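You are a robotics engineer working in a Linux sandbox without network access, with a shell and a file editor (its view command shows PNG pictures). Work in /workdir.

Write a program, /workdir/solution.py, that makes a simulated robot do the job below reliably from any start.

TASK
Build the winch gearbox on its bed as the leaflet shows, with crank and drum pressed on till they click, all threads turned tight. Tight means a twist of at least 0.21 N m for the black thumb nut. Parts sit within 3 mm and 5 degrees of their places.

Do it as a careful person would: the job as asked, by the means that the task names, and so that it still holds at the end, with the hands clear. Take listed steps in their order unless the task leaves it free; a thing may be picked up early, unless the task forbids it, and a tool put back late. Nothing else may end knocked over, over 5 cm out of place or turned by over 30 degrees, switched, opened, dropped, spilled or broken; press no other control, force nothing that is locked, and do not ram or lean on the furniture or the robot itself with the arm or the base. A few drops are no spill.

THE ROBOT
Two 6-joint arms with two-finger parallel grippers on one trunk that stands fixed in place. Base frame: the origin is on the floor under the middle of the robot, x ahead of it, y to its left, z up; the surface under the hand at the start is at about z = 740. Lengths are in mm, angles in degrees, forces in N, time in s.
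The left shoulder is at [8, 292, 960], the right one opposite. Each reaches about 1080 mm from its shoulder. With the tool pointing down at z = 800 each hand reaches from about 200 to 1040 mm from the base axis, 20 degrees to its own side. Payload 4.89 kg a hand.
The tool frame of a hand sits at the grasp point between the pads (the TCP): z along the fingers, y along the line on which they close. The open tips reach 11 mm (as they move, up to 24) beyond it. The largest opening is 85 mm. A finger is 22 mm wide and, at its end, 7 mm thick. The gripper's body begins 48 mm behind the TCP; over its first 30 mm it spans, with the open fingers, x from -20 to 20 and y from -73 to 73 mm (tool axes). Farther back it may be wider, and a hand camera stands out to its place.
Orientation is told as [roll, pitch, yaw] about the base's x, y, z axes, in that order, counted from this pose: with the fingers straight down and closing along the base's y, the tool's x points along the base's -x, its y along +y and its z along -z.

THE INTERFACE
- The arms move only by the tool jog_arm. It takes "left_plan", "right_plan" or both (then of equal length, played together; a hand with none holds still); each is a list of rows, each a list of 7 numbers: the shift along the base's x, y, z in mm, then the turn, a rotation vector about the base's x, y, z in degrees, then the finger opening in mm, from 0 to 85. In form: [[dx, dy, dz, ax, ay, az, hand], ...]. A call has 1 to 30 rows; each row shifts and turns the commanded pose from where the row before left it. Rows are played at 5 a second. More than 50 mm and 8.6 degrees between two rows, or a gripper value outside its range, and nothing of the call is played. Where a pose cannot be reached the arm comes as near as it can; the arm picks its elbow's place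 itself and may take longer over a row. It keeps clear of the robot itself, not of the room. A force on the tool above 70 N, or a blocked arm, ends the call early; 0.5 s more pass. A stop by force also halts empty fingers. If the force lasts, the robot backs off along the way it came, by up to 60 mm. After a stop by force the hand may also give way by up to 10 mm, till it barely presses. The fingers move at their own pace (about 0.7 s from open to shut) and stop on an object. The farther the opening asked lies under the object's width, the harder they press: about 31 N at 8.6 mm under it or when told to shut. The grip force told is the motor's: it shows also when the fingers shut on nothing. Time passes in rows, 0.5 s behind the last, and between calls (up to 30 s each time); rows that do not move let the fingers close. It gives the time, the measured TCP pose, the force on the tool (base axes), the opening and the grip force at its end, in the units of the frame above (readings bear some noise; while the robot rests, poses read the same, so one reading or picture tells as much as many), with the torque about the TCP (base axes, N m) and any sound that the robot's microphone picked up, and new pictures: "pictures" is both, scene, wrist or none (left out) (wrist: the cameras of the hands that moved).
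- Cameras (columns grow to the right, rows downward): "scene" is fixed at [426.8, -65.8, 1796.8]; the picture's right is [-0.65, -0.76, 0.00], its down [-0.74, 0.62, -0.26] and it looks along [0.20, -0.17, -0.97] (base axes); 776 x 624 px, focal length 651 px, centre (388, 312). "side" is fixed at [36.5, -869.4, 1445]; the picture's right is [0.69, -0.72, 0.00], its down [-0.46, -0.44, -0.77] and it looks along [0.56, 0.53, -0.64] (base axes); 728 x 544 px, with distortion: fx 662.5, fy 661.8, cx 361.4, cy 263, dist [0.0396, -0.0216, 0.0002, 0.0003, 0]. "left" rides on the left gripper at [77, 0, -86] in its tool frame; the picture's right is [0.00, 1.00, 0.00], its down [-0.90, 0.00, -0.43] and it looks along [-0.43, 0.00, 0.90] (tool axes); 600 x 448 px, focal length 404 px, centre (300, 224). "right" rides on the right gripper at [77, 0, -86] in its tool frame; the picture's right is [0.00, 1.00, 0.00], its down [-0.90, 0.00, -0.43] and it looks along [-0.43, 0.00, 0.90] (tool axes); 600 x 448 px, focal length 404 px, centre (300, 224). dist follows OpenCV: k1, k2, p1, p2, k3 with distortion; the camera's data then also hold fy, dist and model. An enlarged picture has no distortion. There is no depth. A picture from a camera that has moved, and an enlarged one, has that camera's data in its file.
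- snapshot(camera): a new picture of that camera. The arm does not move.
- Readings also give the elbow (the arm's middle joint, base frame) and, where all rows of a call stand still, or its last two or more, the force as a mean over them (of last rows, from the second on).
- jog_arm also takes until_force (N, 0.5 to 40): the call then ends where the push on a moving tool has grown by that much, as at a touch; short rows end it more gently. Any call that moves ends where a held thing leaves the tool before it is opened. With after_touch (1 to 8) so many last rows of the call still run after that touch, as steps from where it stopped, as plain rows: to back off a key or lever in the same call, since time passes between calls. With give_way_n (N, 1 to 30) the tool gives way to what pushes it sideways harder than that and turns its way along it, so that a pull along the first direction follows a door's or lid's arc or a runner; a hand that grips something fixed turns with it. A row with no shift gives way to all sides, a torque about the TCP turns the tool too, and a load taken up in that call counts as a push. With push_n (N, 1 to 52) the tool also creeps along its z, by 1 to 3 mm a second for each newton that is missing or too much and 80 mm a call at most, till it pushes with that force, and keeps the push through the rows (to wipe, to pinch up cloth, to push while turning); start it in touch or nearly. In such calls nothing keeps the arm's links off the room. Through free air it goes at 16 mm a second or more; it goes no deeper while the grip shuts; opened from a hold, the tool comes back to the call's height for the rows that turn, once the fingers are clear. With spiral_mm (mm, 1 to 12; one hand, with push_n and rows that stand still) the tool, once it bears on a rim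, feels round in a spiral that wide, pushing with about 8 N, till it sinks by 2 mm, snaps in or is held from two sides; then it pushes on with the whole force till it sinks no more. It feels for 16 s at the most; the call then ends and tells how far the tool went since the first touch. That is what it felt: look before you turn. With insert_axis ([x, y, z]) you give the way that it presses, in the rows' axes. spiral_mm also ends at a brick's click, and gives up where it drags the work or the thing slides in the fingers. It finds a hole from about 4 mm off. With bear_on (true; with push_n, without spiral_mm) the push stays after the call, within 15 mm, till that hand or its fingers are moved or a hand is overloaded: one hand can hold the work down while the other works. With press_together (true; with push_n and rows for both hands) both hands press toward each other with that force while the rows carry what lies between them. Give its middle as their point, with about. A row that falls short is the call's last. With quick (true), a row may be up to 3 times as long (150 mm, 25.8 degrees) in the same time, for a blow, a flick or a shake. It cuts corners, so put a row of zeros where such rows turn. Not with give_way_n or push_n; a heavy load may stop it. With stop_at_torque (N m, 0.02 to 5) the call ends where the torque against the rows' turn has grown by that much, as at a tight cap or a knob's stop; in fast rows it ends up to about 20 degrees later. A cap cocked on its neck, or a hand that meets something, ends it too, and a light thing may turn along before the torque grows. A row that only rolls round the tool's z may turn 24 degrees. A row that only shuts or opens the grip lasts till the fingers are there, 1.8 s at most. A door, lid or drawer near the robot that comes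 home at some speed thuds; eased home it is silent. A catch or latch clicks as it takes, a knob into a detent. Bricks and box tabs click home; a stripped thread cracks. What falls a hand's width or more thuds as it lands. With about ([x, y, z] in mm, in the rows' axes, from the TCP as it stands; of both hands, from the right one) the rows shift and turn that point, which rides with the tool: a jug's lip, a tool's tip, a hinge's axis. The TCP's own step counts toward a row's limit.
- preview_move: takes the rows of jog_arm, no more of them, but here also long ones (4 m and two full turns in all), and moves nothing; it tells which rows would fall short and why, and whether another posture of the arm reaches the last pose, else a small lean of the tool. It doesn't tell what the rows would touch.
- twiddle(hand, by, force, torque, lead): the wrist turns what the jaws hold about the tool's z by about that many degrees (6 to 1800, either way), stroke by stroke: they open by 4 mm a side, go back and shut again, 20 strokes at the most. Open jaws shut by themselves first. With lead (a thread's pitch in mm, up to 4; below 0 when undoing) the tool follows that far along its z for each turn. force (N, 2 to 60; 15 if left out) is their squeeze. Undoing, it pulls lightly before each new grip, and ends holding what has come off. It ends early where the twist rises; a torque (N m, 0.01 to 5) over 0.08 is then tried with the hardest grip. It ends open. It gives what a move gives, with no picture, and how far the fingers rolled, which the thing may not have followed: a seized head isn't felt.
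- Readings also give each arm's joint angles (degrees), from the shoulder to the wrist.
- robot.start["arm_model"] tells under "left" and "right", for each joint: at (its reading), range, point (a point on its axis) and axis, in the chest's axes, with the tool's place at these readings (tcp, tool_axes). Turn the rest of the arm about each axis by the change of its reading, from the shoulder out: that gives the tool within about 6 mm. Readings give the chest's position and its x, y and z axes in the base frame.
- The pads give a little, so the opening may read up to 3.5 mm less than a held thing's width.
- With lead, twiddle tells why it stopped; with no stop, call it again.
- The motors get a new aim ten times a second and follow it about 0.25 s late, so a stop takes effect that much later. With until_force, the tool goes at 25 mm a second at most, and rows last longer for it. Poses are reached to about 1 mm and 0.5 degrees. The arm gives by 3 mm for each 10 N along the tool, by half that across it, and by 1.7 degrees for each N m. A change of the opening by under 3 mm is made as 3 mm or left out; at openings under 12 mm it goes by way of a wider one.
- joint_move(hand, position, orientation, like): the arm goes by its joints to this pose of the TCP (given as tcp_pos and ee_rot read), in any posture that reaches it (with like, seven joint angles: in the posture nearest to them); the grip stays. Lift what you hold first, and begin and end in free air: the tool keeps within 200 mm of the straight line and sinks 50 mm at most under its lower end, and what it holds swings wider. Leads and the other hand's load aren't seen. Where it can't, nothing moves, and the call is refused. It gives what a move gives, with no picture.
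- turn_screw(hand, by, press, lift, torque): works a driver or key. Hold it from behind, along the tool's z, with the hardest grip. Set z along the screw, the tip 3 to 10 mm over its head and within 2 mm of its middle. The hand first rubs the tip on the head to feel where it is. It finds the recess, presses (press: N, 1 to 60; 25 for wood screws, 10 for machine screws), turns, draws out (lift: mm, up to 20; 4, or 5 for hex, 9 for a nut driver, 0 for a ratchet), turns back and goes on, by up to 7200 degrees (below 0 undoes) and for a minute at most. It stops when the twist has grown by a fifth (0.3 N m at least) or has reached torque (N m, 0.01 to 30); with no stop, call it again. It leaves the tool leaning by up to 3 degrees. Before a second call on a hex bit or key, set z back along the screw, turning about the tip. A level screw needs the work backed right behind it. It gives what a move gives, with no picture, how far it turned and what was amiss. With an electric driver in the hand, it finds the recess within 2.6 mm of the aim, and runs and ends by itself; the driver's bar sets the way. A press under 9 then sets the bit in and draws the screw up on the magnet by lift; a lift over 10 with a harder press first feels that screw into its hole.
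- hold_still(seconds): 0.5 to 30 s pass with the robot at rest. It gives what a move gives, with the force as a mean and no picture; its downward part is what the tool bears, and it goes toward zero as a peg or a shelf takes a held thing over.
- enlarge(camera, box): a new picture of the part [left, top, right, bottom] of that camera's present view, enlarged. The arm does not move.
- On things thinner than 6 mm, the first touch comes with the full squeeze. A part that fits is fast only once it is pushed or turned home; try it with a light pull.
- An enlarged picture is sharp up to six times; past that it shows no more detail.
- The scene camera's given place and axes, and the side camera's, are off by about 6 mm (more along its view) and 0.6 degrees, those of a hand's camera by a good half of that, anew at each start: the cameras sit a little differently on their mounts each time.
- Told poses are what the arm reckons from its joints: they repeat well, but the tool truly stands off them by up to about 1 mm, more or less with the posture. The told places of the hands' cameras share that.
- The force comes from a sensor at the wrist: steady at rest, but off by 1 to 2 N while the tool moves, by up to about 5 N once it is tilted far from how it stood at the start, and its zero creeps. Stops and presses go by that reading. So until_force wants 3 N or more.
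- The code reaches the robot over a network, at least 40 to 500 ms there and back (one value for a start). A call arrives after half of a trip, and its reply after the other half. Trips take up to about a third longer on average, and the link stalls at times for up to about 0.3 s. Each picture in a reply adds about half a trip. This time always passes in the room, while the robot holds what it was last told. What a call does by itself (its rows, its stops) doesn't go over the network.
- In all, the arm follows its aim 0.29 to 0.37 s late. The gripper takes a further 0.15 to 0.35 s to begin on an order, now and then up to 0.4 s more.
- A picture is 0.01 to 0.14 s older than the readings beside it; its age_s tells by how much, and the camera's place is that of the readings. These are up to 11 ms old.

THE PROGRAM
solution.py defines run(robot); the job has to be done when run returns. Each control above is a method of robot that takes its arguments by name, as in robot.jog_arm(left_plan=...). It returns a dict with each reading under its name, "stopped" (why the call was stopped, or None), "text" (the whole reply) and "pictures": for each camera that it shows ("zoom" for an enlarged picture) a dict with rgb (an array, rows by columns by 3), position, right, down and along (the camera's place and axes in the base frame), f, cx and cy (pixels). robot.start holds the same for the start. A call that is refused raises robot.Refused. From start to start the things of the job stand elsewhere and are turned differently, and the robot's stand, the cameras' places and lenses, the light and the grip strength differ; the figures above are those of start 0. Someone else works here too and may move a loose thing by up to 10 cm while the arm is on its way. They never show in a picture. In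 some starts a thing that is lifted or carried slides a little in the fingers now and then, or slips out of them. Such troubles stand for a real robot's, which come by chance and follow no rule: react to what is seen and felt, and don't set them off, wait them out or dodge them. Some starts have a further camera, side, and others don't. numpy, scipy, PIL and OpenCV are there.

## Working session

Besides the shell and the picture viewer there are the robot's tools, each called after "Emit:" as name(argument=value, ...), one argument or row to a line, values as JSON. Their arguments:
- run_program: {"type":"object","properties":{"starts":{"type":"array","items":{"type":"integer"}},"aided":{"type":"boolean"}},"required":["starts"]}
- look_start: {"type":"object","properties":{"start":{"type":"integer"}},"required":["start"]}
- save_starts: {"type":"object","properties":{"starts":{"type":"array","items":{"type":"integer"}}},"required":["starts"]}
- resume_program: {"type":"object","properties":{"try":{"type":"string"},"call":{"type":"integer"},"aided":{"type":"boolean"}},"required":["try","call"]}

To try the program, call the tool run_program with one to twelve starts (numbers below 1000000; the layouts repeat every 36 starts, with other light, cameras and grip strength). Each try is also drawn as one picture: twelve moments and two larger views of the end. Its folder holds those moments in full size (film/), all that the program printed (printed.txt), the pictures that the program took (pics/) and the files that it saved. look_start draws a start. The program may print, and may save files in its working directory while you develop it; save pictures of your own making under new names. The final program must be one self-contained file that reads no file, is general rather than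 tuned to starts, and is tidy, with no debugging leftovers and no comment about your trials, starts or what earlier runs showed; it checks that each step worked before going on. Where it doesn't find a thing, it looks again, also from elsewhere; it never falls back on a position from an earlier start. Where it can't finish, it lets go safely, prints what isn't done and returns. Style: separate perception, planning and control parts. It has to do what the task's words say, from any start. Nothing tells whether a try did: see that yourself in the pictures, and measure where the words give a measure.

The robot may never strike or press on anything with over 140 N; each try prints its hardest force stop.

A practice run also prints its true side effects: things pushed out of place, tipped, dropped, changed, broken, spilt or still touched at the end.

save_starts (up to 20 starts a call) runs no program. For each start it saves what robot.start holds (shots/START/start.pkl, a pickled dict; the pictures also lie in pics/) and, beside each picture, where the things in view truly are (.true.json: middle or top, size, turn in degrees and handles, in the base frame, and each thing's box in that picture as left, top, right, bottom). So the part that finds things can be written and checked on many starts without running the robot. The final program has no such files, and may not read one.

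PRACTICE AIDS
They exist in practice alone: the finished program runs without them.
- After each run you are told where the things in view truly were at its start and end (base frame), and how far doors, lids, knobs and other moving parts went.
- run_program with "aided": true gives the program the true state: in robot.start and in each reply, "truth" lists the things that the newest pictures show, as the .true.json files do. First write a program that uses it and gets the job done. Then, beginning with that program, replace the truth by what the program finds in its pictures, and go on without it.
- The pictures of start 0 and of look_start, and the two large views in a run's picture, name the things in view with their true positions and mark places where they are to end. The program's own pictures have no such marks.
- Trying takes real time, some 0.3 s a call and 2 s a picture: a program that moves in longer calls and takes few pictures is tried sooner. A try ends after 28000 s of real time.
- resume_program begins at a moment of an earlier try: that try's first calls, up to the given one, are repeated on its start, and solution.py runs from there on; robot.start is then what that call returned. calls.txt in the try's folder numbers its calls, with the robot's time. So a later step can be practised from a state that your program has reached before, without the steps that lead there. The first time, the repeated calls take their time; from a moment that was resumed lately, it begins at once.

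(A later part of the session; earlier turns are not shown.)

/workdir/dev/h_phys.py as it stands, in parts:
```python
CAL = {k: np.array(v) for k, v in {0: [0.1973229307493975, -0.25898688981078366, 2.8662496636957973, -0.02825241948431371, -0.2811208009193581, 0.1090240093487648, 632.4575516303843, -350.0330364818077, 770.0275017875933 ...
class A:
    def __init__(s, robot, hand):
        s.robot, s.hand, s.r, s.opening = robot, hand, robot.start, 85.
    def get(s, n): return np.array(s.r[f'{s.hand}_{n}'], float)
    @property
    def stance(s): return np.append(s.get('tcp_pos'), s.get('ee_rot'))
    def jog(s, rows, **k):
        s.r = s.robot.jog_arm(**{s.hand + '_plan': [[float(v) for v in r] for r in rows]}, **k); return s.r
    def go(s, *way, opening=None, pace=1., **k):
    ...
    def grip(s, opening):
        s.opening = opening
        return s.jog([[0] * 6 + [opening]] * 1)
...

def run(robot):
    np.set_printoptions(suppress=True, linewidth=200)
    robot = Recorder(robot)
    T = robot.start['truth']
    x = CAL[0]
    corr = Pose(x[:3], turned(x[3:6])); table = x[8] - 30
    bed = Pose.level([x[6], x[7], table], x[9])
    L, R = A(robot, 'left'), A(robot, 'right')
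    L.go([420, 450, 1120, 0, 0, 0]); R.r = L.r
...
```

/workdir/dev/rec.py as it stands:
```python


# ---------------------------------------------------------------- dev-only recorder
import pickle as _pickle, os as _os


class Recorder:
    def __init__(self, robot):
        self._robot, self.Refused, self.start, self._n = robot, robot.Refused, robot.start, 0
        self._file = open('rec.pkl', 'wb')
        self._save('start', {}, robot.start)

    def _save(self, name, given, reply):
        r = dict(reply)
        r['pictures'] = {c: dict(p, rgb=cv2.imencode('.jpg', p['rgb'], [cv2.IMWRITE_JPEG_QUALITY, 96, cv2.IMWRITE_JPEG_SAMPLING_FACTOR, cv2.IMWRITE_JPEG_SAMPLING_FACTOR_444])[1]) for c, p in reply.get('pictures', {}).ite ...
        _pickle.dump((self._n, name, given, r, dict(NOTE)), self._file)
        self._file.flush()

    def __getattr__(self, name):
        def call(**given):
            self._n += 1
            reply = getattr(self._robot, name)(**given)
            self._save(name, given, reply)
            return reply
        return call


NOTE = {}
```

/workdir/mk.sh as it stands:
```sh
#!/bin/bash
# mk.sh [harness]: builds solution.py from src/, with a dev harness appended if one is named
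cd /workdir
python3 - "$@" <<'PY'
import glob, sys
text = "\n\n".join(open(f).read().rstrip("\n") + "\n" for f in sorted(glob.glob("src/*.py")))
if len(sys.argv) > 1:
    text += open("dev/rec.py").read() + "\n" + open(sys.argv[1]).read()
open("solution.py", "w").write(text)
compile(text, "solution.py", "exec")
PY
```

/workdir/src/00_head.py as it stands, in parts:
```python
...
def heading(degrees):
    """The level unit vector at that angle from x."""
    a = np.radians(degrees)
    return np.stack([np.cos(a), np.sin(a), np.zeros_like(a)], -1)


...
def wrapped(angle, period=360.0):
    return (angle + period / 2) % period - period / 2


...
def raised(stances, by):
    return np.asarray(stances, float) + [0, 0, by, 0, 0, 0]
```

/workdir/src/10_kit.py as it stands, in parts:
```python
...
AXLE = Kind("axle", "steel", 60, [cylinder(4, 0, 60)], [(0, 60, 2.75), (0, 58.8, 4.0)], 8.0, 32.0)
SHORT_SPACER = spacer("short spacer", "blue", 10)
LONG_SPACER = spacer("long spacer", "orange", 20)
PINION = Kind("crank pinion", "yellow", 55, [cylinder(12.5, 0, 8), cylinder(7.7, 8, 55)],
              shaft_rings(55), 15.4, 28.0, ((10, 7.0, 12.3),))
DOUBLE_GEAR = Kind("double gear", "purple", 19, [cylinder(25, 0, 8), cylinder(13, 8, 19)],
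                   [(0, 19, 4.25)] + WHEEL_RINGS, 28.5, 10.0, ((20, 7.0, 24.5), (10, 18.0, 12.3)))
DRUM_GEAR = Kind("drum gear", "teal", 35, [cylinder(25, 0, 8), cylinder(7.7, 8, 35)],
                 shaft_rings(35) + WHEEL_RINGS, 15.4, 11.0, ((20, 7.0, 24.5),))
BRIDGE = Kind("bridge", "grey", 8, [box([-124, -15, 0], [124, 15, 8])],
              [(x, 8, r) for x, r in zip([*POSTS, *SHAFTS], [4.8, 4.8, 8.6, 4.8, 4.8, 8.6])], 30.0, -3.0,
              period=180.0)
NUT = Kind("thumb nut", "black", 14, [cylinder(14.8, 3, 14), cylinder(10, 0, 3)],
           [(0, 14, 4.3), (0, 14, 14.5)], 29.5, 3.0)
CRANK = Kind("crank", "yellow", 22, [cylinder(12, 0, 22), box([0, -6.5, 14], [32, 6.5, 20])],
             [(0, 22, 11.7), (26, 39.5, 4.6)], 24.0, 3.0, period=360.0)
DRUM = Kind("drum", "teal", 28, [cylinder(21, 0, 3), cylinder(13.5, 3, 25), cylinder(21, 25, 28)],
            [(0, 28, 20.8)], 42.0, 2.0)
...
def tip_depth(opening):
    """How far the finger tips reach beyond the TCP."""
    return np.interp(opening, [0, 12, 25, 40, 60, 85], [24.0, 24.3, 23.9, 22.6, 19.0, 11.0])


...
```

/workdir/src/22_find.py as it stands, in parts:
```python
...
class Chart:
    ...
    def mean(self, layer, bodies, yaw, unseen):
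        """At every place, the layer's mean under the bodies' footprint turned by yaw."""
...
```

View /workdir/dev/t.png

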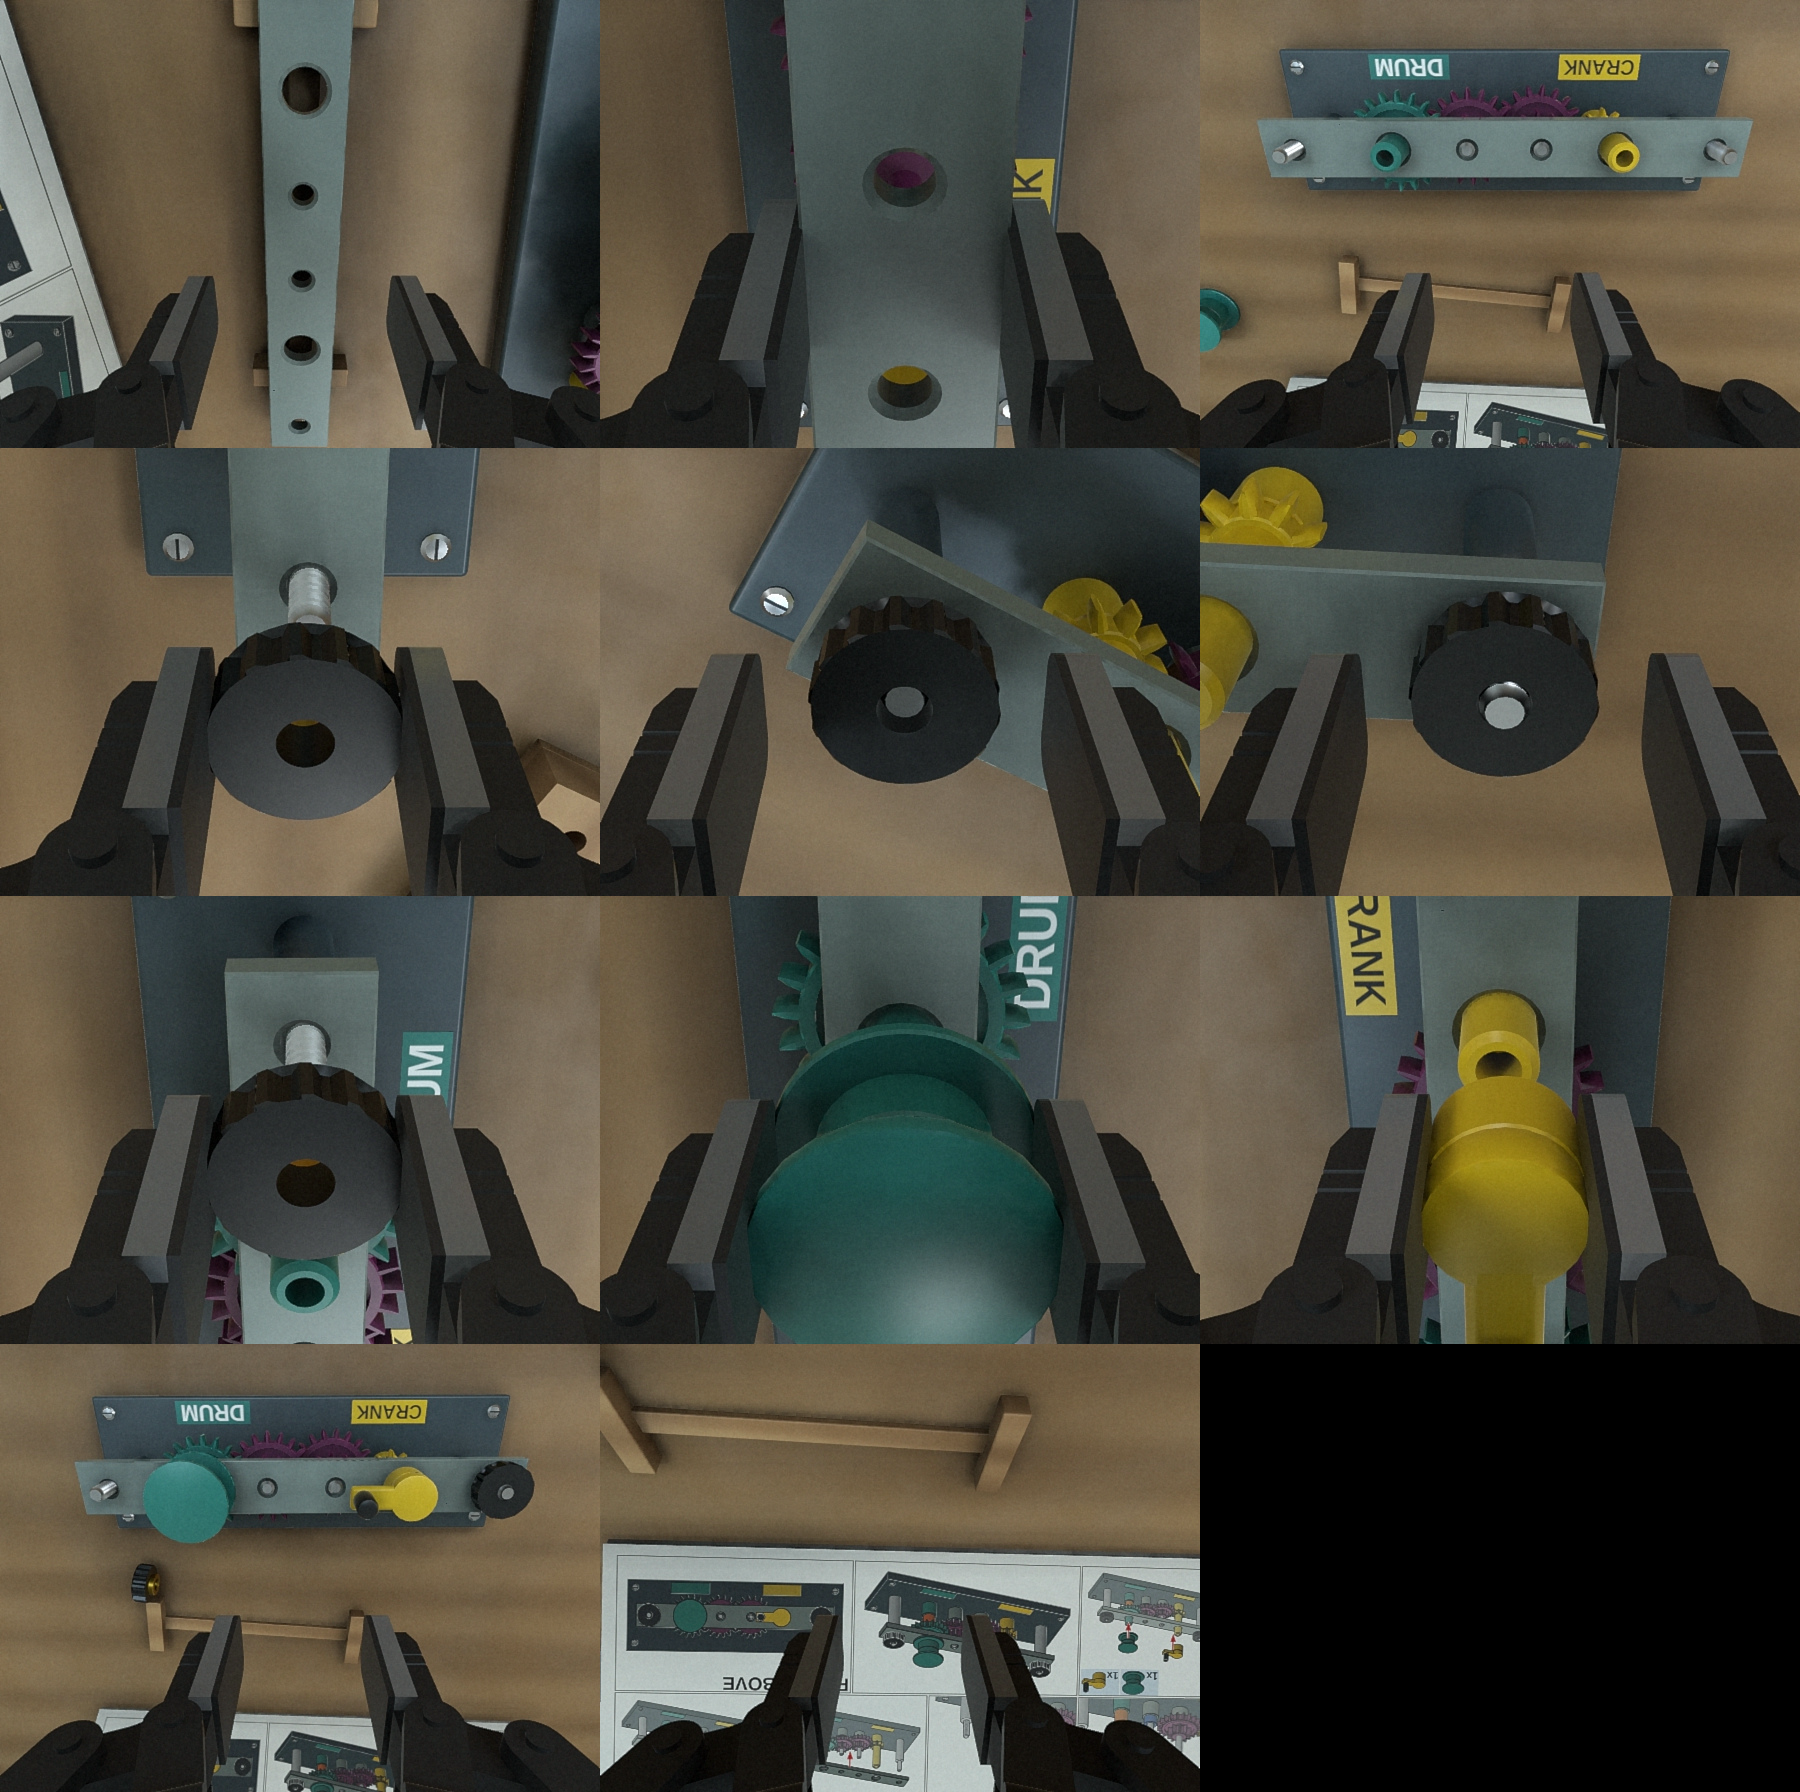

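```bash
cd /workdir && python3 - <<'E'
s=open('dev/h_phys.py').read()
head=s[s.index('class A:'):s.index('def run(robot)')]
open('dev/h_carry.py','w').write(head+'''
import time as _time
def run(robot):
    np.set_printoptions(suppress=True, linewidth=200)
    robot = Recorder(robot)
    T = robot.start['truth']; t0 = _time.time()
    L, R = A(robot, 'left'), A(robot, 'right')
    L.go([420, 450, 1120, 0, 0, 0]); R.r = L.r
    out = open('log.txt', 'w')
    def log(*a): print(*a, file=out, flush=True)
    def truth(name, near, pictures='wrist'):
        R.r = robot.jog_arm(right_plan=[[0] * 6 + [R.opening]], pictures=pictures)
        c = [t for t in R.r['truth'] if t['name'] == name]
        return min(c, key=lambda t: np.linalg.norm(np.array(t['centre']) - near)) if c else None
    K = {'steel axle': AXLE, 'short spacer': SHORT_SPACER, 'long spacer': LONG_SPACER, 'crank pinion': PINION, 'double gear': DOUBLE_GEAR, 'drum gear': DRUM_GEAR, 'bearing bridge': BRIDGE, 'black thumb nut': NUT, 'hand crank': CRANK, 'string drum': DRUM}
    mid = np.mean([t['centre'] for t in T if t['name'] in K], 0)
    for t in T:
        name = t['name']; c = np.array(t['centre'])
        if name not in K or not 330 < np.hypot(c[0] - 60, c[1] + 420) < 850 or c[0] > mid[0] + 150: continue
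        kind = K[name]; NOTE['tag'] = name
        for _ in range(3):
            yaw = wrapped(t['yaw'] + 90, 180) if kind is AXLE else wrapped(t['yaw'], 180) if kind.period else 0
            foot = t['foot_top_z'][0]
            R.go([*R.stance[:2], 900, *R.stance[3:]], [*c[:2], 900, 0, 0, yaw], [*c[:2], foot + kind.height + 60, 0, 0, yaw], opening=min(kind.width + 24, 85))
            t2 = truth(name, c); 
            if t2 is None or np.linalg.norm(np.array(t2['centre']) - c) > 8: t2 = truth(name, c, 'both')
            if t2 is None or np.linalg.norm(np.array(t2['centre']) - c) < 3: break
            log('MOVED', name, c, t2['centre'], t2['yaw'] - t['yaw']); t = t2; c = np.array(t['centre'])
        if t2 is None or t2['tilt'] > 5: continue
        if kind is CRANK: c = c - 10 * heading(float(t['yaw']))
        st = np.array([*c[:2], foot + kind.tips + tip_depth(kind.width), 0, 0, yaw])
        R.go(raised(st, 20)); R.go(st, until_force=8)
        if R.r['stopped']: log('blocked', name); continue
        R.grip(0); rel0 = np.array(t2['centre']) - R.stance[:3]; ok = True; line = f'{name} w{R.get("width"):.1f}'
        for tag, way, see in [('lift', [raised(st, 40)], 0), ('rise', [[*st[:2], 900, *st[3:]]], 1), ('carry', [[mid[0], mid[1], 900, 0, 0, 60]], 0), ('back', [[*st[:2], 900, *st[3:]], raised(st, 35)], 1)]:
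            R.go(*way)
            if R.r['stopped'] or R.get('width') < kind.width - 5:
                log(robot._n, 'LOST', name, tag, 'from', st.round(0), 'at', R.stance.round(0), R.r['stopped'], R.r.get('heard'), R.get('width'))
                robot.hold_still(seconds=2); log('    now', truth(name, R.stance[:3], 'both'), R.get('width')); ok = False; break
            if see:
                u = truth(name, R.stance[:3])
                if u: 
                    d = np.array(u['centre']) - R.stance[:3] - rel0
                    line += f" | {tag} {d.round(0)} t{u['tilt']} y{wrapped(u['yaw'] - t2['yaw']):.0f} w{R.get('width'):.1f}" + (' SLID' if np.abs(d).max() > 1.9 or u['tilt'] > 2 else '')
        log(robot._n, line)
        if ok: R.go(raised(st, -5), until_force=6)
        R.grip(min(kind.width + 20, 85))
    log('wall', _time.time() - t0, 'sim', R.r['time_s'])
''')
E
./mk.sh dev/h_carry.py
```

```text
(no output)
```

Emit:
run_program(
  starts=[1,2,3,4,5,6,7,9,11,13,15,16],
  aided=true,
)

```text
start 1: the program ran to its end; ended at 255 s after 138 calls; force stops 0; side effects: none; picture: runs/012_start1/film.png
truly, at the start (base frame, mm): steel axle middle [598.0, 32.0, 775.0], turned -82.0 degrees; steel axle middle [602.0, 2.0, 775.0], turned -82.0 degrees; steel axle middle [606.0, -27.0, 775.0], turned -82.0 degrees; steel axle middle [610.0, -57.0, 775.0], turned -82.0 degrees; short spacer middle [635.0, -524.0, 745.0], turned 129.0 degrees; long spacer middle [508.0, -379.0, 750.0], turned 139.0 degrees; crank pinion middle [720.0, -133.0, 767.0], turned 105.0 degrees; double gear middle [431.0, -40.0, 749.0], turned -68.0 degrees; double gear middle [529.0, -114.0, 749.0], turned 95.0 degrees; drum gear middle [760.0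, -11.0, 757.0], turned -109.0 degrees; bearing bridge middle [792.0, -210.0, 756.0], turned -84.0 degrees; black thumb nut middle [737.0, -378.0, 747.0], turned 117.0 degrees; black thumb nut middle [535.0, -593.0, 747.0], turned 77.0 degrees; hand crank middle [546.0, -240.0, 760.0], turned -23.0 degrees; string drum middle [491.0, -498.0, 754.0], turned -101.0 degrees; axle block middle [604.0, -12.0, 751.0], turned -82.0 degrees
truly, at the end (base frame, mm): steel axle middle [597.0, 33.0, 775.0], turned -83.0 degrees; steel axle middle [602.0, 3.0, 775.0], turned -82.0 degrees; steel axle middle [606.0, -27.0, 775.0], turned -82.0 degrees; steel axle middle [610.0, -57.0, 775.0], turned -82.0 degrees; short spacer middle [618.0, -615.0, 745.0], turned 125.0 degrees; long spacer middle [508.0, -379.0, 750.0], turned 139.0 degrees; crank pinion middle [719.0, -133.0, 767.0], turned 105.0 degrees; double gear middle [431.0, -40.0, 749.0], turned -68.0 degrees; double gear middle [529.0, -114.0, 749.0], turned 95.0 degrees; drum gear middle [760.0, -11.0, 757.0], turned -109.0 degrees; bearing bridge middle [792.0, -210.0, 756.0], turned -84.0 degrees; black thumb nut middle [728.0, -368.0, 747.0], turned 81.0 degrees; black thumb nut middle [535.0, -593.0, 747.0], turned 76.0 degrees; hand crank middle [546.0, -241.0, 760.0], turned -32.0 degrees; string drum middle [491.0, -498.0, 754.0], turned -101.0 degrees; wheel guard middle [717.0, 420.0, 844.0], turned -90.0 degrees

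start 2: the program ran to its end; ended at 246 s after 128 calls; force stops 0; side effects: none; picture: runs/012_start2/film.png
truly, at the start (base frame, mm): steel axle middle [709.0, -19.0, 775.0], turned -113.0 degrees; steel axle middle [697.0, -47.0, 775.0], turned -113.0 degrees; steel axle middle [685.0, -74.0, 775.0], turned -113.0 degrees; steel axle middle [674.0, -102.0, 775.0], turned -113.0 degrees; short spacer middle [839.0, -474.0, 745.0], turned -69.0 degrees; long spacer middle [628.0, -558.0, 750.0], turned -40.0 degrees; crank pinion middle [854.0, 26.0, 767.0], turned 8.0 degrees; double gear middle [698.0, 74.0, 749.0], turned -71.0 degrees; double gear middle [695.0, -264.0, 749.0], turned 72.0 degrees; drum gear middle [1012.0, -56.0, 757.0], turned 128.0 degrees; bearing bridge middle [904.0, -248.0, 756.0], turned -82.0 degrees; black thumb nut middle [688.0, -186.0, 747.0], turned 5.0 degrees; black thumb nut middle [765.0, -488.0, 747.0], turned -139.0 degrees; hand crank middle [682.0, -352.0, 760.0], turned 133.0 degrees; string drum middle [813.0, -555.0, 754.0], turned -138.0 degrees; axle block middle [691.0, -60.0, 751.0], turned -113.0 degrees
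truly, at the end (base frame, mm): steel axle middle [709.0, -19.0, 775.0], turned -112.0 degrees; steel axle middle [698.0, -45.0, 775.0], turned -112.0 degrees; steel axle middle [685.0, -74.0, 775.0], turned -113.0 degrees; steel axle middle [674.0, -102.0, 775.0], turned -113.0 degrees; short spacer middle [839.0, -474.0, 745.0], turned -69.0 degrees; long spacer middle [628.0, -559.0, 750.0], turned -39.0 degrees; crank pinion middle [854.0, 26.0, 767.0], turned 8.0 degrees; double gear middle [699.0, 75.0, 749.0], turned -71.0 degrees; double gear middle [696.0, -264.0, 749.0], turned 72.0 degrees; drum gear middle [1012.0, -56.0, 757.0], turned 128.0 degrees; bearing bridge middle [904.0, -248.0, 756.0], turned -82.0 degrees; black thumb nut middle [689.0, -186.0, 747.0], turned 5.0 degrees; black thumb nut middle [764.0, -489.0, 747.0], turned -138.0 degrees; hand crank middle [682.0, -351.0, 760.0], turned 133.0 degrees; string drum middle [813.0, -555.0, 754.0], turned -139.0 degrees; bridge rest middle [904.0, -248.0, 746.0], turned -82.0 degrees

start 3: the program ran to its end; ended at 367 s after 154 calls; force stops 0; side effects: none; picture: runs/012_start3/film.png
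truly, at the start (base frame, mm): steel axle middle [492.0, 18.0, 775.0], turned -88.0 degrees; steel axle middle [493.0, -12.0, 775.0], turned -88.0 degrees; steel axle middle [493.0, -42.0, 775.0], turned -88.0 degrees; steel axle middle [494.0, -72.0, 775.0], turned -88.0 degrees; short spacer middle [592.0, -622.0, 745.0], turned -163.0 degrees; long spacer middle [685.0, -399.0, 750.0], turned 100.0 degrees; crank pinion middle [307.0, -28.0, 767.0], turned 54.0 degrees; double gear middle [583.0, -48.0, 749.0], turned -6.0 degrees; double gear middle [607.0, 51.0, 749.0], turned -72.0 degrees; drum gear middle [706.0, 35.0, 757.0], turned -23.0 degrees; bearing bridge middle [651.0, -248.0, 756.0], turned -87.0 degrees; black thumb nut middle [398.0, -297.0, 747.0], turned 1.0 degrees; black thumb nut middle [412.0, -235.0, 747.0], turned 24.0 degrees; hand crank middle [592.0, -302.0, 760.0], turned -99.0 degrees; string drum middle [533.0, -503.0, 754.0], turned 141.0 degrees; red thumb nut middle [617.0, 310.0, 855.0], turned -90.0 degrees
truly, at the end (base frame, mm): steel axle middle [492.0, 18.0, 775.0], turned -88.0 degrees; steel axle middle [493.0, -11.0, 775.0], turned -88.0 degrees; steel axle middle [493.0, -39.0, 775.0], turned -89.0 degrees; steel axle middle [494.0, -71.0, 775.0], turned -101.0 degrees; short spacer middle [592.0, -622.0, 745.0], turned -161.0 degrees; long spacer middle [684.0, -399.0, 750.0], turned 100.0 degrees; crank pinion middle [307.0, -28.0, 767.0], turned 55.0 degrees; double gear middle [584.0, -47.0, 749.0], turned -6.0 degrees; double gear middle [606.0, 51.0, 749.0], turned -72.0 degrees; drum gear middle [706.0, 35.0, 757.0], turned -23.0 degrees; bearing bridge middle [652.0, -248.0, 756.0], turned -87.0 degrees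; black thumb nut middle [398.0, -296.0, 747.0], turned 1.0 degrees; black thumb nut middle [412.0, -234.0, 747.0], turned 24.0 degrees; hand crank middle [592.0, -302.0, 760.0], turned -99.0 degrees; string drum middle [533.0, -503.0, 754.0], turned 141.0 degrees; bridge rest middle [651.0, -248.0, 746.0], turned -87.0 degrees

start 4: the program ran to its end; ended at 309 s after 134 calls; force stops 0; side effects: none; picture: runs/012_start4/film.png
truly, at the start (base frame, mm): steel axle middle [690.0, -149.0, 775.0], turned -115.0 degrees; steel axle middle [678.0, -177.0, 775.0], turned -115.0 degrees; steel axle middle [665.0, -204.0, 775.0], turned -115.0 degrees; steel axle middle [653.0, -231.0, 775.0], turned -115.0 degrees; short spacer middle [862.0, -209.0, 745.0], turned -38.0 degrees; long spacer middle [698.0, -395.0, 750.0], turned -92.0 degrees; crank pinion middle [783.0, -178.0, 767.0], turned 46.0 degrees; double gear middle [712.0, -52.0, 749.0], turned 155.0 degrees; double gear middle [683.0, -300.0, 749.0], turned 6.0 degrees; drum gear middle [853.0, -68.0, 757.0], turned -79.0 degrees; bearing bridge middle [916.0, -375.0, 756.0], turned -88.0 degrees; black thumb nut middle [644.0, -376.0, 747.0], turned 158.0 degrees; black thumb nut middle [812.0, -585.0, 747.0], turned -122.0 degrees; hand crank middle [661.0, -515.0, 760.0], turned 127.0 degrees; string drum middle [805.0, -717.0, 754.0], turned -130.0 degrees; axle block middle [671.0, -190.0, 751.0], turned -115.0 degrees
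truly, at the end (base frame, mm): steel axle middle [690.0, -149.0, 775.0], turned -115.0 degrees; steel axle middle [678.0, -177.0, 775.0], turned -115.0 degrees; steel axle middle [665.0, -204.0, 775.0], turned -114.0 degrees; steel axle middle [653.0, -231.0, 775.0], turned -115.0 degrees; short spacer middle [861.0, -209.0, 745.0], turned -38.0 degrees; long spacer middle [698.0, -395.0, 750.0], turned -93.0 degrees; crank pinion middle [783.0, -178.0, 767.0], turned 46.0 degrees; double gear middle [712.0, -53.0, 749.0], turned 155.0 degrees; double gear middle [683.0, -300.0, 749.0], turned 5.0 degrees; drum gear middle [853.0, -68.0, 757.0], turned -79.0 degrees; bearing bridge middle [916.0, -375.0, 756.0], turned -88.0 degrees; black thumb nut middle [644.0, -376.0, 747.0], turned 157.0 degrees; black thumb nut middle [813.0, -586.0, 747.0], turned -121.0 degrees; hand crank middle [661.0, -515.0, 760.0], turned 126.0 degrees; string drum middle [804.0, -717.0, 754.0], turned -130.0 degrees; bridge rest middle [916.0, -375.0, 746.0], turned -88.0 degrees

start 5: the program ran to its end; ended at 138 s after 69 calls; force stops 0; side effects: none; picture: runs/012_start5/film.png
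truly, at the start (base frame, mm): steel axle middle [852.0, 30.0, 775.0], turned -90.0 degrees; steel axle middle [852.0, 0.0, 775.0], turned -90.0 degrees; steel axle middle [852.0, -30.0, 775.0], turned -90.0 degrees; steel axle middle [852.0, -60.0, 775.0], turned -90.0 degrees; short spacer middle [956.0, -589.0, 745.0], turned 46.0 degrees; long spacer middle [762.0, -149.0, 750.0], turned -158.0 degrees; crank pinion middle [799.0, 150.0, 767.0], turned 9.0 degrees; double gear middle [784.0, 39.0, 749.0], turned 89.0 degrees; double gear middle [982.0, -32.0, 749.0], turned 95.0 degrees; drum gear middle [762.0, -76.0, 757.0], turned -132.0 degrees; bearing bridge middle [1000.0, -238.0, 756.0], turned -96.0 degrees; black thumb nut middle [962.0, -647.0, 747.0], turned -155.0 degrees; black thumb nut middle [799.0, -429.0, 747.0], turned 57.0 degrees; hand crank middle [820.0, -279.0, 760.0], turned 17.0 degrees; string drum middle [892.0, -502.0, 754.0], turned 75.0 degrees
truly, at the end (base frame, mm): steel axle middle [852.0, 30.0, 775.0], turned -90.0 degrees; steel axle middle [852.0, 0.0, 775.0], turned -90.0 degrees; steel axle middle [852.0, -30.0, 775.0], turned -90.0 degrees; steel axle middle [852.0, -60.0, 775.0], turned -90.0 degrees; short spacer middle [956.0, -589.0, 745.0], turned 46.0 degrees; long spacer middle [763.0, -149.0, 750.0], turned -158.0 degrees; crank pinion middle [799.0, 150.0, 767.0], turned 9.0 degrees; double gear middle [784.0, 39.0, 749.0], turned 89.0 degrees; double gear middle [982.0, -32.0, 749.0], turned 95.0 degrees; drum gear middle [763.0, -76.0, 757.0], turned -134.0 degrees; bearing bridge middle [1000.0, -238.0, 756.0], turned -96.0 degrees; black thumb nut middle [962.0, -647.0, 747.0], turned -155.0 degrees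; black thumb nut middle [800.0, -429.0, 747.0], turned 56.0 degrees; hand crank middle [777.0, -225.0, 760.0], turned 42.0 degrees; string drum middle [892.0, -502.0, 754.0], turned 75.0 degrees; bridge rest middle [1000.0, -238.0, 746.0], turned -96.0 degrees

start 6: the program ran to its end; ended at 271 s after 130 calls; force stops 0; side effects: none; picture: runs/012_start6/film.png
truly, at the start (base frame, mm): steel axle middle [574.0, 58.0, 775.0], turned -117.0 degrees; steel axle middle [560.0, 32.0, 775.0], turned -117.0 degrees; steel axle middle [547.0, 5.0, 775.0], turned -117.0 degrees; steel axle middle [533.0, -22.0, 775.0], turned -117.0 degrees; short spacer middle [497.0, -546.0, 745.0], turned -10.0 degrees; long spacer middle [702.0, -363.0, 750.0], turned -15.0 degrees; crank pinion middle [445.0, -13.0, 767.0], turned -142.0 degrees; double gear middle [342.0, -38.0, 749.0], turned 176.0 degrees; double gear middle [405.0, -280.0, 749.0], turned 76.0 degrees; drum gear middle [779.0, 26.0, 757.0], turned -28.0 degrees; bearing bridge middle [630.0, -318.0, 756.0], turned -100.0 degrees; black thumb nut middle [646.0, -528.0, 747.0], turned 34.0 degrees; black thumb nut middle [677.0, -599.0, 747.0], turned 82.0 degrees; hand crank middle [419.0, -609.0, 760.0], turned -27.0 degrees; string drum middle [303.0, -350.0, 754.0], turned 153.0 degrees; gearbox leaflet middle [861.0, -317.0, 873.0], turned -92.0 degrees
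truly, at the end (base frame, mm): steel axle middle [575.0, 61.0, 775.0], turned -118.0 degrees; steel axle middle [561.0, 34.0, 775.0], turned -117.0 degrees; steel axle middle [549.0, 9.0, 775.0], turned -117.0 degrees; steel axle middle [533.0, -19.0, 775.0], turned -117.0 degrees; short spacer middle [498.0, -546.0, 745.0], turned -10.0 degrees; long spacer middle [702.0, -363.0, 750.0], turned -15.0 degrees; crank pinion middle [445.0, -13.0, 767.0], turned -141.0 degrees; double gear middle [342.0, -38.0, 749.0], turned 176.0 degrees; double gear middle [405.0, -280.0, 749.0], turned 75.0 degrees; drum gear middle [779.0, 26.0, 757.0], turned -28.0 degrees; bearing bridge middle [630.0, -317.0, 756.0], turned -100.0 degrees; black thumb nut middle [645.0, -528.0, 747.0], turned 34.0 degrees; black thumb nut middle [677.0, -599.0, 747.0], turned 81.0 degrees; hand crank middle [419.0, -609.0, 760.0], turned -27.0 degrees; string drum middle [303.0, -350.0, 754.0], turned 153.0 degrees; wheel guard middle [617.0, 420.0, 844.0], turned -90.0 degrees

start 7: the program ran to its end; ended at 190 s after 96 calls; force stops 0; side effects: none; picture: runs/012_start7/film.png
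truly, at the start (base frame, mm): steel axle middle [865.0, 22.0, 775.0], turned -123.0 degrees; steel axle middle [848.0, -3.0, 775.0], turned -123.0 degrees; steel axle middle [832.0, -29.0, 775.0], turned -123.0 degrees; steel axle middle [816.0, -54.0, 775.0], turned -123.0 degrees; short spacer middle [920.0, -551.0, 745.0], turned -113.0 degrees; long spacer middle [745.0, -371.0, 750.0], turned 6.0 degrees; crank pinion middle [733.0, -143.0, 767.0], turned 159.0 degrees; double gear middle [645.0, -4.0, 749.0], turned 1.0 degrees; double gear middle [738.0, -211.0, 749.0], turned 2.0 degrees; drum gear middle [964.0, 38.0, 757.0], turned 65.0 degrees; bearing bridge middle [963.0, -192.0, 756.0], turned -102.0 degrees; black thumb nut middle [729.0, -461.0, 747.0], turned 107.0 degrees; black thumb nut middle [874.0, -445.0, 747.0], turned -70.0 degrees; hand crank middle [1046.0, -507.0, 760.0], turned -154.0 degrees; string drum middle [856.0, -514.0, 754.0], turned -123.0 degrees; axle block middle [840.0, -16.0, 751.0], turned -123.0 degrees
truly, at the end (base frame, mm): steel axle middle [865.0, 22.0, 775.0], turned -123.0 degrees; steel axle middle [848.0, -3.0, 775.0], turned -123.0 degrees; steel axle middle [834.0, -27.0, 775.0], turned -122.0 degrees; steel axle middle [816.0, -54.0, 775.0], turned -123.0 degrees; short spacer middle [920.0, -551.0, 745.0], turned -113.0 degrees; long spacer middle [745.0, -372.0, 750.0], turned 6.0 degrees; crank pinion middle [733.0, -143.0, 767.0], turned 160.0 degrees; double gear middle [645.0, -4.0, 749.0], turned 1.0 degrees; double gear middle [738.0, -211.0, 749.0], turned 1.0 degrees; drum gear middle [964.0, 38.0, 757.0], turned 65.0 degrees; bearing bridge middle [963.0, -192.0, 756.0], turned -102.0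 degrees; black thumb nut middle [729.0, -461.0, 747.0], turned 107.0 degrees; black thumb nut middle [874.0, -445.0, 747.0], turned -71.0 degrees; hand crank middle [1046.0, -507.0, 760.0], turned -154.0 degrees; string drum middle [857.0, -514.0, 754.0], turned -123.0 degrees; bridge rest middle [963.0, -192.0, 746.0], turned -102.0 degrees

start 9: the program ran to its end; ended at 184 s after 95 calls; force stops 0; side effects: none; picture: runs/012_start9/film.png
truly, at the start (base frame, mm): steel axle middle [863.0, 16.0, 775.0], turned -104.0 degrees; steel axle middle [856.0, -13.0, 775.0], turned -104.0 degrees; steel axle middle [849.0, -42.0, 775.0], turned -104.0 degrees; steel axle middle [842.0, -71.0, 775.0], turned -104.0 degrees; short spacer middle [722.0, -313.0, 745.0], turned -74.0 degrees; long spacer middle [1005.0, -458.0, 750.0], turned -105.0 degrees; crank pinion middle [746.0, 32.0, 767.0], turned 100.0 degrees; double gear middle [729.0, 127.0, 749.0], turned 40.0 degrees; double gear middle [946.0, -127.0, 749.0], turned -156.0 degrees; drum gear middle [681.0, -98.0, 757.0], turned -107.0 degrees; bearing bridge middle [934.0, -311.0, 756.0], turned -99.0 degrees; black thumb nut middle [742.0, -365.0, 747.0], turned 60.0 degrees; black thumb nut middle [797.0, -513.0, 747.0], turned -13.0 degrees; hand crank middle [889.0, -560.0, 760.0], turned -35.0 degrees; string drum middle [731.0, -175.0, 754.0], turned -12.0 degrees; red thumb nut middle [917.0, 310.0, 855.0], turned -90.0 degrees
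truly, at the end (base frame, mm): steel axle middle [863.0, 16.0, 775.0], turned -104.0 degrees; steel axle middle [856.0, -13.0, 775.0], turned -104.0 degrees; steel axle middle [849.0, -42.0, 775.0], turned -104.0 degrees; steel axle middle [842.0, -71.0, 775.0], turned -104.0 degrees; short spacer middle [722.0, -313.0, 745.0], turned -73.0 degrees; long spacer middle [1005.0, -458.0, 750.0], turned -105.0 degrees; crank pinion middle [668.0, 92.0, 767.0], turned 100.0 degrees; double gear middle [729.0, 127.0, 749.0], turned 40.0 degrees; double gear middle [946.0, -127.0, 749.0], turned -156.0 degrees; drum gear middle [681.0, -98.0, 757.0], turned -106.0 degrees; bearing bridge middle [934.0, -311.0, 756.0], turned -99.0 degrees; black thumb nut middle [742.0, -365.0, 747.0], turned 59.0 degrees; black thumb nut middle [797.0, -513.0, 747.0], turned -13.0 degrees; hand crank middle [890.0, -560.0, 760.0], turned -34.0 degrees; string drum middle [731.0, -176.0, 754.0], turned -12.0 degrees; axle block middle [852.0, -28.0, 751.0], turned -104.0 degrees

start 11: the program ran to its end; ended at 199 s after 103 calls; force stops 0; side effects: none; picture: runs/012_start11/film.png
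truly, at the start (base frame, mm): steel axle middle [792.0, -69.0, 775.0], turned -86.0 degrees; steel axle middle [794.0, -99.0, 775.0], turned -86.0 degrees; steel axle middle [796.0, -129.0, 775.0], turned -86.0 degrees; steel axle middle [798.0, -159.0, 775.0], turned -86.0 degrees; short spacer middle [893.0, -414.0, 745.0], turned -82.0 degrees; long spacer middle [816.0, -641.0, 750.0], turned 173.0 degrees; crank pinion middle [982.0, -125.0, 767.0], turned 122.0 degrees; double gear middle [691.0, -328.0, 749.0], turned -68.0 degrees; double gear middle [878.0, -147.0, 749.0], turned 131.0 degrees; drum gear middle [867.0, -55.0, 757.0], turned -175.0 degrees; bearing bridge middle [954.0, -300.0, 756.0], turned -90.0 degrees; black thumb nut middle [705.0, -593.0, 747.0], turned -103.0 degrees; black thumb nut middle [930.0, -507.0, 747.0], turned 160.0 degrees; hand crank middle [878.0, -589.0, 760.0], turned -133.0 degrees; string drum middle [655.0, -524.0, 754.0], turned 23.0 degrees; red thumb nut middle [917.0, 210.0, 855.0], turned -90.0 degrees
truly, at the end (base frame, mm): steel axle middle [791.0, -68.0, 775.0], turned -86.0 degrees; steel axle middle [794.0, -98.0, 775.0], turned -86.0 degrees; steel axle middle [796.0, -126.0, 775.0], turned -86.0 degrees; steel axle middle [798.0, -158.0, 775.0], turned -86.0 degrees; short spacer middle [891.0, -415.0, 745.0], turned -81.0 degrees; long spacer middle [816.0, -641.0, 750.0], turned 172.0 degrees; crank pinion middle [982.0, -125.0, 767.0], turned 122.0 degrees; double gear middle [691.0, -329.0, 749.0], turned -69.0 degrees; double gear middle [878.0, -147.0, 749.0], turned 131.0 degrees; drum gear middle [867.0, -55.0, 757.0], turned -175.0 degrees; bearing bridge middle [954.0, -300.0,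 756.0], turned -90.0 degrees; black thumb nut middle [690.0, -546.0, 747.0], turned -121.0 degrees; black thumb nut middle [930.0, -507.0, 747.0], turned 160.0 degrees; hand crank middle [878.0, -589.0, 760.0], turned -133.0 degrees; string drum middle [654.0, -525.0, 754.0], turned 14.0 degrees; bridge rest middle [954.0, -300.0, 746.0], turned -90.0 degrees

start 13: the program ran to its end; ended at 326 s after 150 calls; force stops 0; side effects: none; picture: runs/012_start13/film.png
truly, at the start (base frame, mm): steel axle middle [500.0, 55.0, 775.0], turned -75.0 degrees; steel axle middle [508.0, 26.0, 775.0], turned -75.0 degrees; steel axle middle [516.0, -2.0, 775.0], turned -75.0 degrees; steel axle middle [523.0, -31.0, 775.0], turned -75.0 degrees; short spacer middle [505.0, -440.0, 745.0], turned 77.0 degrees; long spacer middle [601.0, -581.0, 750.0], turned -22.0 degrees; crank pinion middle [301.0, 5.0, 767.0], turned 13.0 degrees; double gear middle [648.0, 50.0, 749.0], turned 159.0 degrees; double gear middle [682.0, -47.0, 749.0], turned -36.0 degrees; drum gear middle [370.0, -144.0, 757.0], turned 100.0 degrees; bearing bridge middle [657.0, -253.0, 756.0], turned -91.0 degrees; black thumb nut middle [457.0, -296.0, 747.0], turned -14.0 degrees; black thumb nut middle [594.0, -290.0, 747.0], turned 36.0 degrees; hand crank middle [369.0, -252.0, 760.0], turned -17.0 degrees; string drum middle [583.0, -468.0, 754.0], turned -176.0 degrees; red thumb nut middle [617.0, 310.0, 855.0], turned -90.0 degrees
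truly, at the end (base frame, mm): steel axle middle [500.0, 55.0, 775.0], turned -75.0 degrees; steel axle middle [508.0, 26.0, 775.0], turned -75.0 degrees; steel axle middle [516.0, -2.0, 775.0], turned -75.0 degrees; steel axle middle [523.0, -31.0, 775.0], turned -75.0 degrees; short spacer middle [505.0, -440.0, 745.0], turned 76.0 degrees; long spacer middle [601.0, -582.0, 750.0], turned -22.0 degrees; crank pinion middle [301.0, 4.0, 767.0], turned 13.0 degrees; double gear middle [648.0, 50.0, 749.0], turned 159.0 degrees; double gear middle [682.0, -47.0, 749.0], turned -36.0 degrees; drum gear middle [371.0, -144.0, 757.0], turned 100.0 degrees; bearing bridge middle [657.0, -253.0, 756.0], turned -90.0 degrees; black thumb nut middle [457.0, -296.0, 747.0], turned -15.0 degrees; black thumb nut middle [605.0, -318.0, 747.0], turned 34.0 degrees; hand crank middle [369.0, -252.0, 760.0], turned -17.0 degrees; string drum middle [584.0, -469.0, 754.0], turned -176.0 degrees; bridge rest middle [657.0, -253.0, 746.0], turned -91.0 degrees

start 15: the program ran to its end; ended at 240 s after 133 calls; force stops 0; side effects: none; picture: runs/012_start15/film.png
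truly, at the start (base frame, mm): steel axle middle [477.0, 10.0, 775.0], turned -84.0 degrees; steel axle middle [480.0, -20.0, 775.0], turned -84.0 degrees; steel axle middle [484.0, -50.0, 775.0], turned -84.0 degrees; steel axle middle [487.0, -80.0, 775.0], turned -84.0 degrees; short spacer middle [499.0, -132.0, 745.0], turned -178.0 degrees; long spacer middle [504.0, -216.0, 750.0], turned -104.0 degrees; crank pinion middle [760.0, 53.0, 767.0], turned 6.0 degrees; double gear middle [658.0, 4.0, 749.0], turned 154.0 degrees; double gear middle [764.0, -56.0, 749.0], turned -30.0 degrees; drum gear middle [691.0, 99.0, 757.0], turned -69.0 degrees; bearing bridge middle [785.0, -253.0, 756.0], turned -83.0 degrees; black thumb nut middle [621.0, -442.0, 747.0], turned -156.0 degrees; black thumb nut middle [716.0, -453.0, 747.0], turned 82.0 degrees; hand crank middle [565.0, -195.0, 760.0], turned -175.0 degrees; string drum middle [904.0, -567.0, 754.0], turned -38.0 degrees; red thumb nut middle [717.0, 310.0, 855.0], turned -90.0 degrees
truly, at the end (base frame, mm): steel axle middle [477.0, 11.0, 775.0], turned -84.0 degrees; steel axle middle [480.0, -19.0, 775.0], turned -84.0 degrees; steel axle middle [483.0, -47.0, 775.0], turned -84.0 degrees; steel axle middle [487.0, -77.0, 775.0], turned -82.0 degrees; short spacer middle [499.0, -132.0, 745.0], turned -177.0 degrees; long spacer middle [505.0, -216.0, 750.0], turned -106.0 degrees; crank pinion middle [761.0, 53.0, 767.0], turned 6.0 degrees; double gear middle [657.0, 4.0, 749.0], turned 154.0 degrees; double gear middle [765.0, -56.0, 749.0], turned -31.0 degrees; drum gear middle [669.0, 67.0, 757.0], turned -73.0 degrees; bearing bridge middle [785.0, -253.0, 756.0], turned -83.0 degrees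; black thumb nut middle [621.0, -442.0, 747.0], turned -157.0 degrees; black thumb nut middle [717.0, -453.0, 747.0], turned 82.0 degrees; hand crank middle [565.0, -195.0, 760.0], turned -175.0 degrees; string drum middle [904.0, -567.0, 754.0], turned -38.0 degrees; axle block middle [482.0, -34.0, 751.0], turned -84.0 degrees

start 16: the program ran to its end; ended at 272 s after 143 calls; force stops 0; side effects: none; picture: runs/012_start16/film.png
truly, at the start (base frame, mm): steel axle middle [701.0, 73.0, 775.0], turned -75.0 degrees; steel axle middle [709.0, 44.0, 775.0], turned -75.0 degrees; steel axle middle [717.0, 15.0, 775.0], turned -75.0 degrees; steel axle middle [725.0, -14.0, 775.0], turned -75.0 degrees; short spacer middle [788.0, -420.0, 745.0], turned -37.0 degrees; long spacer middle [812.0, -549.0, 750.0], turned 51.0 degrees; crank pinion middle [631.0, -289.0, 767.0], turned -27.0 degrees; double gear middle [564.0, 40.0, 749.0], turned 29.0 degrees; double gear middle [824.0, -85.0, 749.0], turned 34.0 degrees; drum gear middle [800.0, 66.0, 757.0], turned -129.0 degrees; bearing bridge middle [894.0, -234.0, 756.0], turned -90.0 degrees; black thumb nut middle [739.0, -424.0, 747.0], turned 97.0 degrees; black thumb nut middle [798.0, -501.0, 747.0], turned -66.0 degrees; hand crank middle [827.0, -309.0, 760.0], turned 3.0 degrees; string drum middle [626.0, -487.0, 754.0], turned 122.0 degrees; red thumb nut middle [817.0, 310.0, 855.0], turned -90.0 degrees
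truly, at the end (base frame, mm): steel axle middle [701.0, 75.0, 775.0], turned -74.0 degrees; steel axle middle [709.0, 47.0, 775.0], turned -75.0 degrees; steel axle middle [716.0, 20.0, 775.0], turned -75.0 degrees; steel axle middle [724.0, -11.0, 775.0], turned -76.0 degrees; short spacer middle [789.0, -420.0, 745.0], turned -37.0 degrees; long spacer middle [792.0, -597.0, 747.0], turned 57.0 degrees; crank pinion middle [631.0, -289.0, 767.0], turned -27.0 degrees; double gear middle [565.0, 40.0, 749.0], turned 30.0 degrees; double gear middle [824.0, -85.0, 749.0], turned 34.0 degrees; drum gear middle [800.0, 66.0, 757.0], turned -129.0 degrees; bearing bridge middle [894.0, -234.0, 756.0], turned -90.0 degrees; black thumb nut middle [739.0, -424.0, 747.0], turned 97.0 degrees; black thumb nut middle [797.0, -501.0, 747.0], turned -66.0 degrees; hand crank middle [827.0, -307.0, 760.0], turned 16.0 degrees; string drum middle [626.0, -487.0, 754.0], turned 122.0 degrees; bridge rest middle [894.0, -234.0, 746.0], turned -90.0 degrees
```

```bash
cd /workdir; for d in runs/012_*; do echo "== $d $(grep -c ' w[0-9]' $d/log.txt)"; grep -E -A1 'LOST' $d/log.txt | cut -c1-260; grep -E 'MOVED|SLID|wall|blocked' $d/log.txt | cut -c1-200; done
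```

```text
== runs/012_start1 10
32 LOST short spacer lift from [ 635. -524.  766.    0.    0.    0.] at [ 635. -524.  806.   -0.    0.    0.] None None 0.0
    now {'name': 'short spacer', 'centre': [618.0, -615.0, 745.0], 'size': [16.0, 16.0, 10.0], 'yaw': 125.0, 'tilt': 0, 'foot_top_z': [740.0, 750.0]} 0.0
--
96 LOST black thumb nut carry from [ 737. -378.  767.    0.    0.    0.] at [ 700. -331.  899.   -0.   -0.   17.] stopped in row 4 (right hand): the held thing left the tool; the commanded pose is now the measured one thud 0.0
    now {'name': 'black thumb nut', 'centre': [728.0, -368.0, 747.0], 'size': [30.0, 30.0, 14.0], 'yaw': 81.0, 'tilt': 0, 'foot_top_z': [740.0, 754.0]} 0.0
blocked steel axle
blocked steel axle
blocked steel axle
wall 281.1367766857147 sim 254.9
== runs/012_start11 7
74 LOST black thumb nut carry from [ 705. -593.  767.    0.    0.    0.] at [ 779. -424.  900.   -0.    0.   36.] stopped in row 6 (right hand): the held thing left the tool; the commanded pose is now the measured one thud 0.0
    now {'name': 'black thumb nut', 'centre': [680.0, -543.0, 747.0], 'size': [30.0, 30.0, 14.0], 'yaw': -116.0, 'tilt': 0, 'foot_top_z': [740.0, 754.0]} 0.0
blocked steel axle
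blocked steel axle
blocked steel axle
wall 175.24994921684265 sim 199.1
== runs/012_start13 10
blocked steel axle
blocked steel axle
blocked steel axle
blocked steel axle
MOVED black thumb nut [ 594. -290.  747.] [605.0, -318.0, 747.0] -2.0
wall 328.6650176048279 sim 326.3
== runs/012_start15 9
100 LOST drum gear carry from [691.  99. 775.   0.   0.   0.] at [667.   3. 900.   0.  -0.  23.] stopped in row 5 (right hand): the held thing left the tool; the commanded pose is now the measured one thud 0.0
    now {'name': 'drum gear', 'centre': [669.0, 67.0, 757.0], 'size': [54.0, 54.0, 35.0], 'yaw': -73.0, 'tilt': 0, 'foot_top_z': [740.0, 775.0]} 0.0
blocked steel axle
blocked steel axle
blocked steel axle
blocked hand crank
wall 229.5218529701233 sim 239.8
== runs/012_start16 10
58 LOST long spacer back from [ 812. -549.  766.    0.    0.    0.] at [ 812. -549.  846.    0.    0.    0.] stopped in row 11 (right hand): the held thing left the tool; the commanded pose is now the measured one thud 0.0
    now {'name': 'long spacer', 'centre': [792.0, -597.0, 747.0], 'size': [16.0, 16.0, 20.0], 'yaw': 57.0, 'tilt': 90, 'foot_top_z': [737.0, 758.0]} 0.0
blocked steel axle
blocked steel axle
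blocked black thumb nut
wall 288.536096572876 sim 271.5
== runs/012_start2 9
blocked steel axle
blocked steel axle
wall 233.81838369369507 sim 245.6
== runs/012_start3 11
blocked steel axle
96 double gear w28.5 | rise [-1.  0.  0.] t1 y-1 w28.5 | back [-0.  1.  4.] t0 y0 w28.5 SLID
blocked hand crank
wall 322.4109134674072 sim 367.2
== runs/012_start4 9
blocked steel axle
blocked steel axle
blocked steel axle
blocked steel axle
wall 255.68619179725647 sim 308.8
== runs/012_start5 5
25 drum gear w14.8 | rise [ 0. -1.  1.] t0 y0 w14.8 | back [0. 0. 4.] t1 y-2 w14.4 SLID
MOVED hand crank [ 820. -279.  760.] [777.0, -225.0, 760.0] 25.0
wall 128.50752472877502 sim 137.7
== runs/012_start6 9
blocked steel axle
blocked steel axle
blocked steel axle
wall 231.23455429077148 sim 271.1
== runs/012_start7 7
blocked steel axle
wall 188.6561839580536 sim 190.3
== runs/012_start9 7
MOVED crank pinion [746.  32. 767.] [668.0, 92.0, 767.0] -1.0
wall 214.70649909973145 sim 183.9
```

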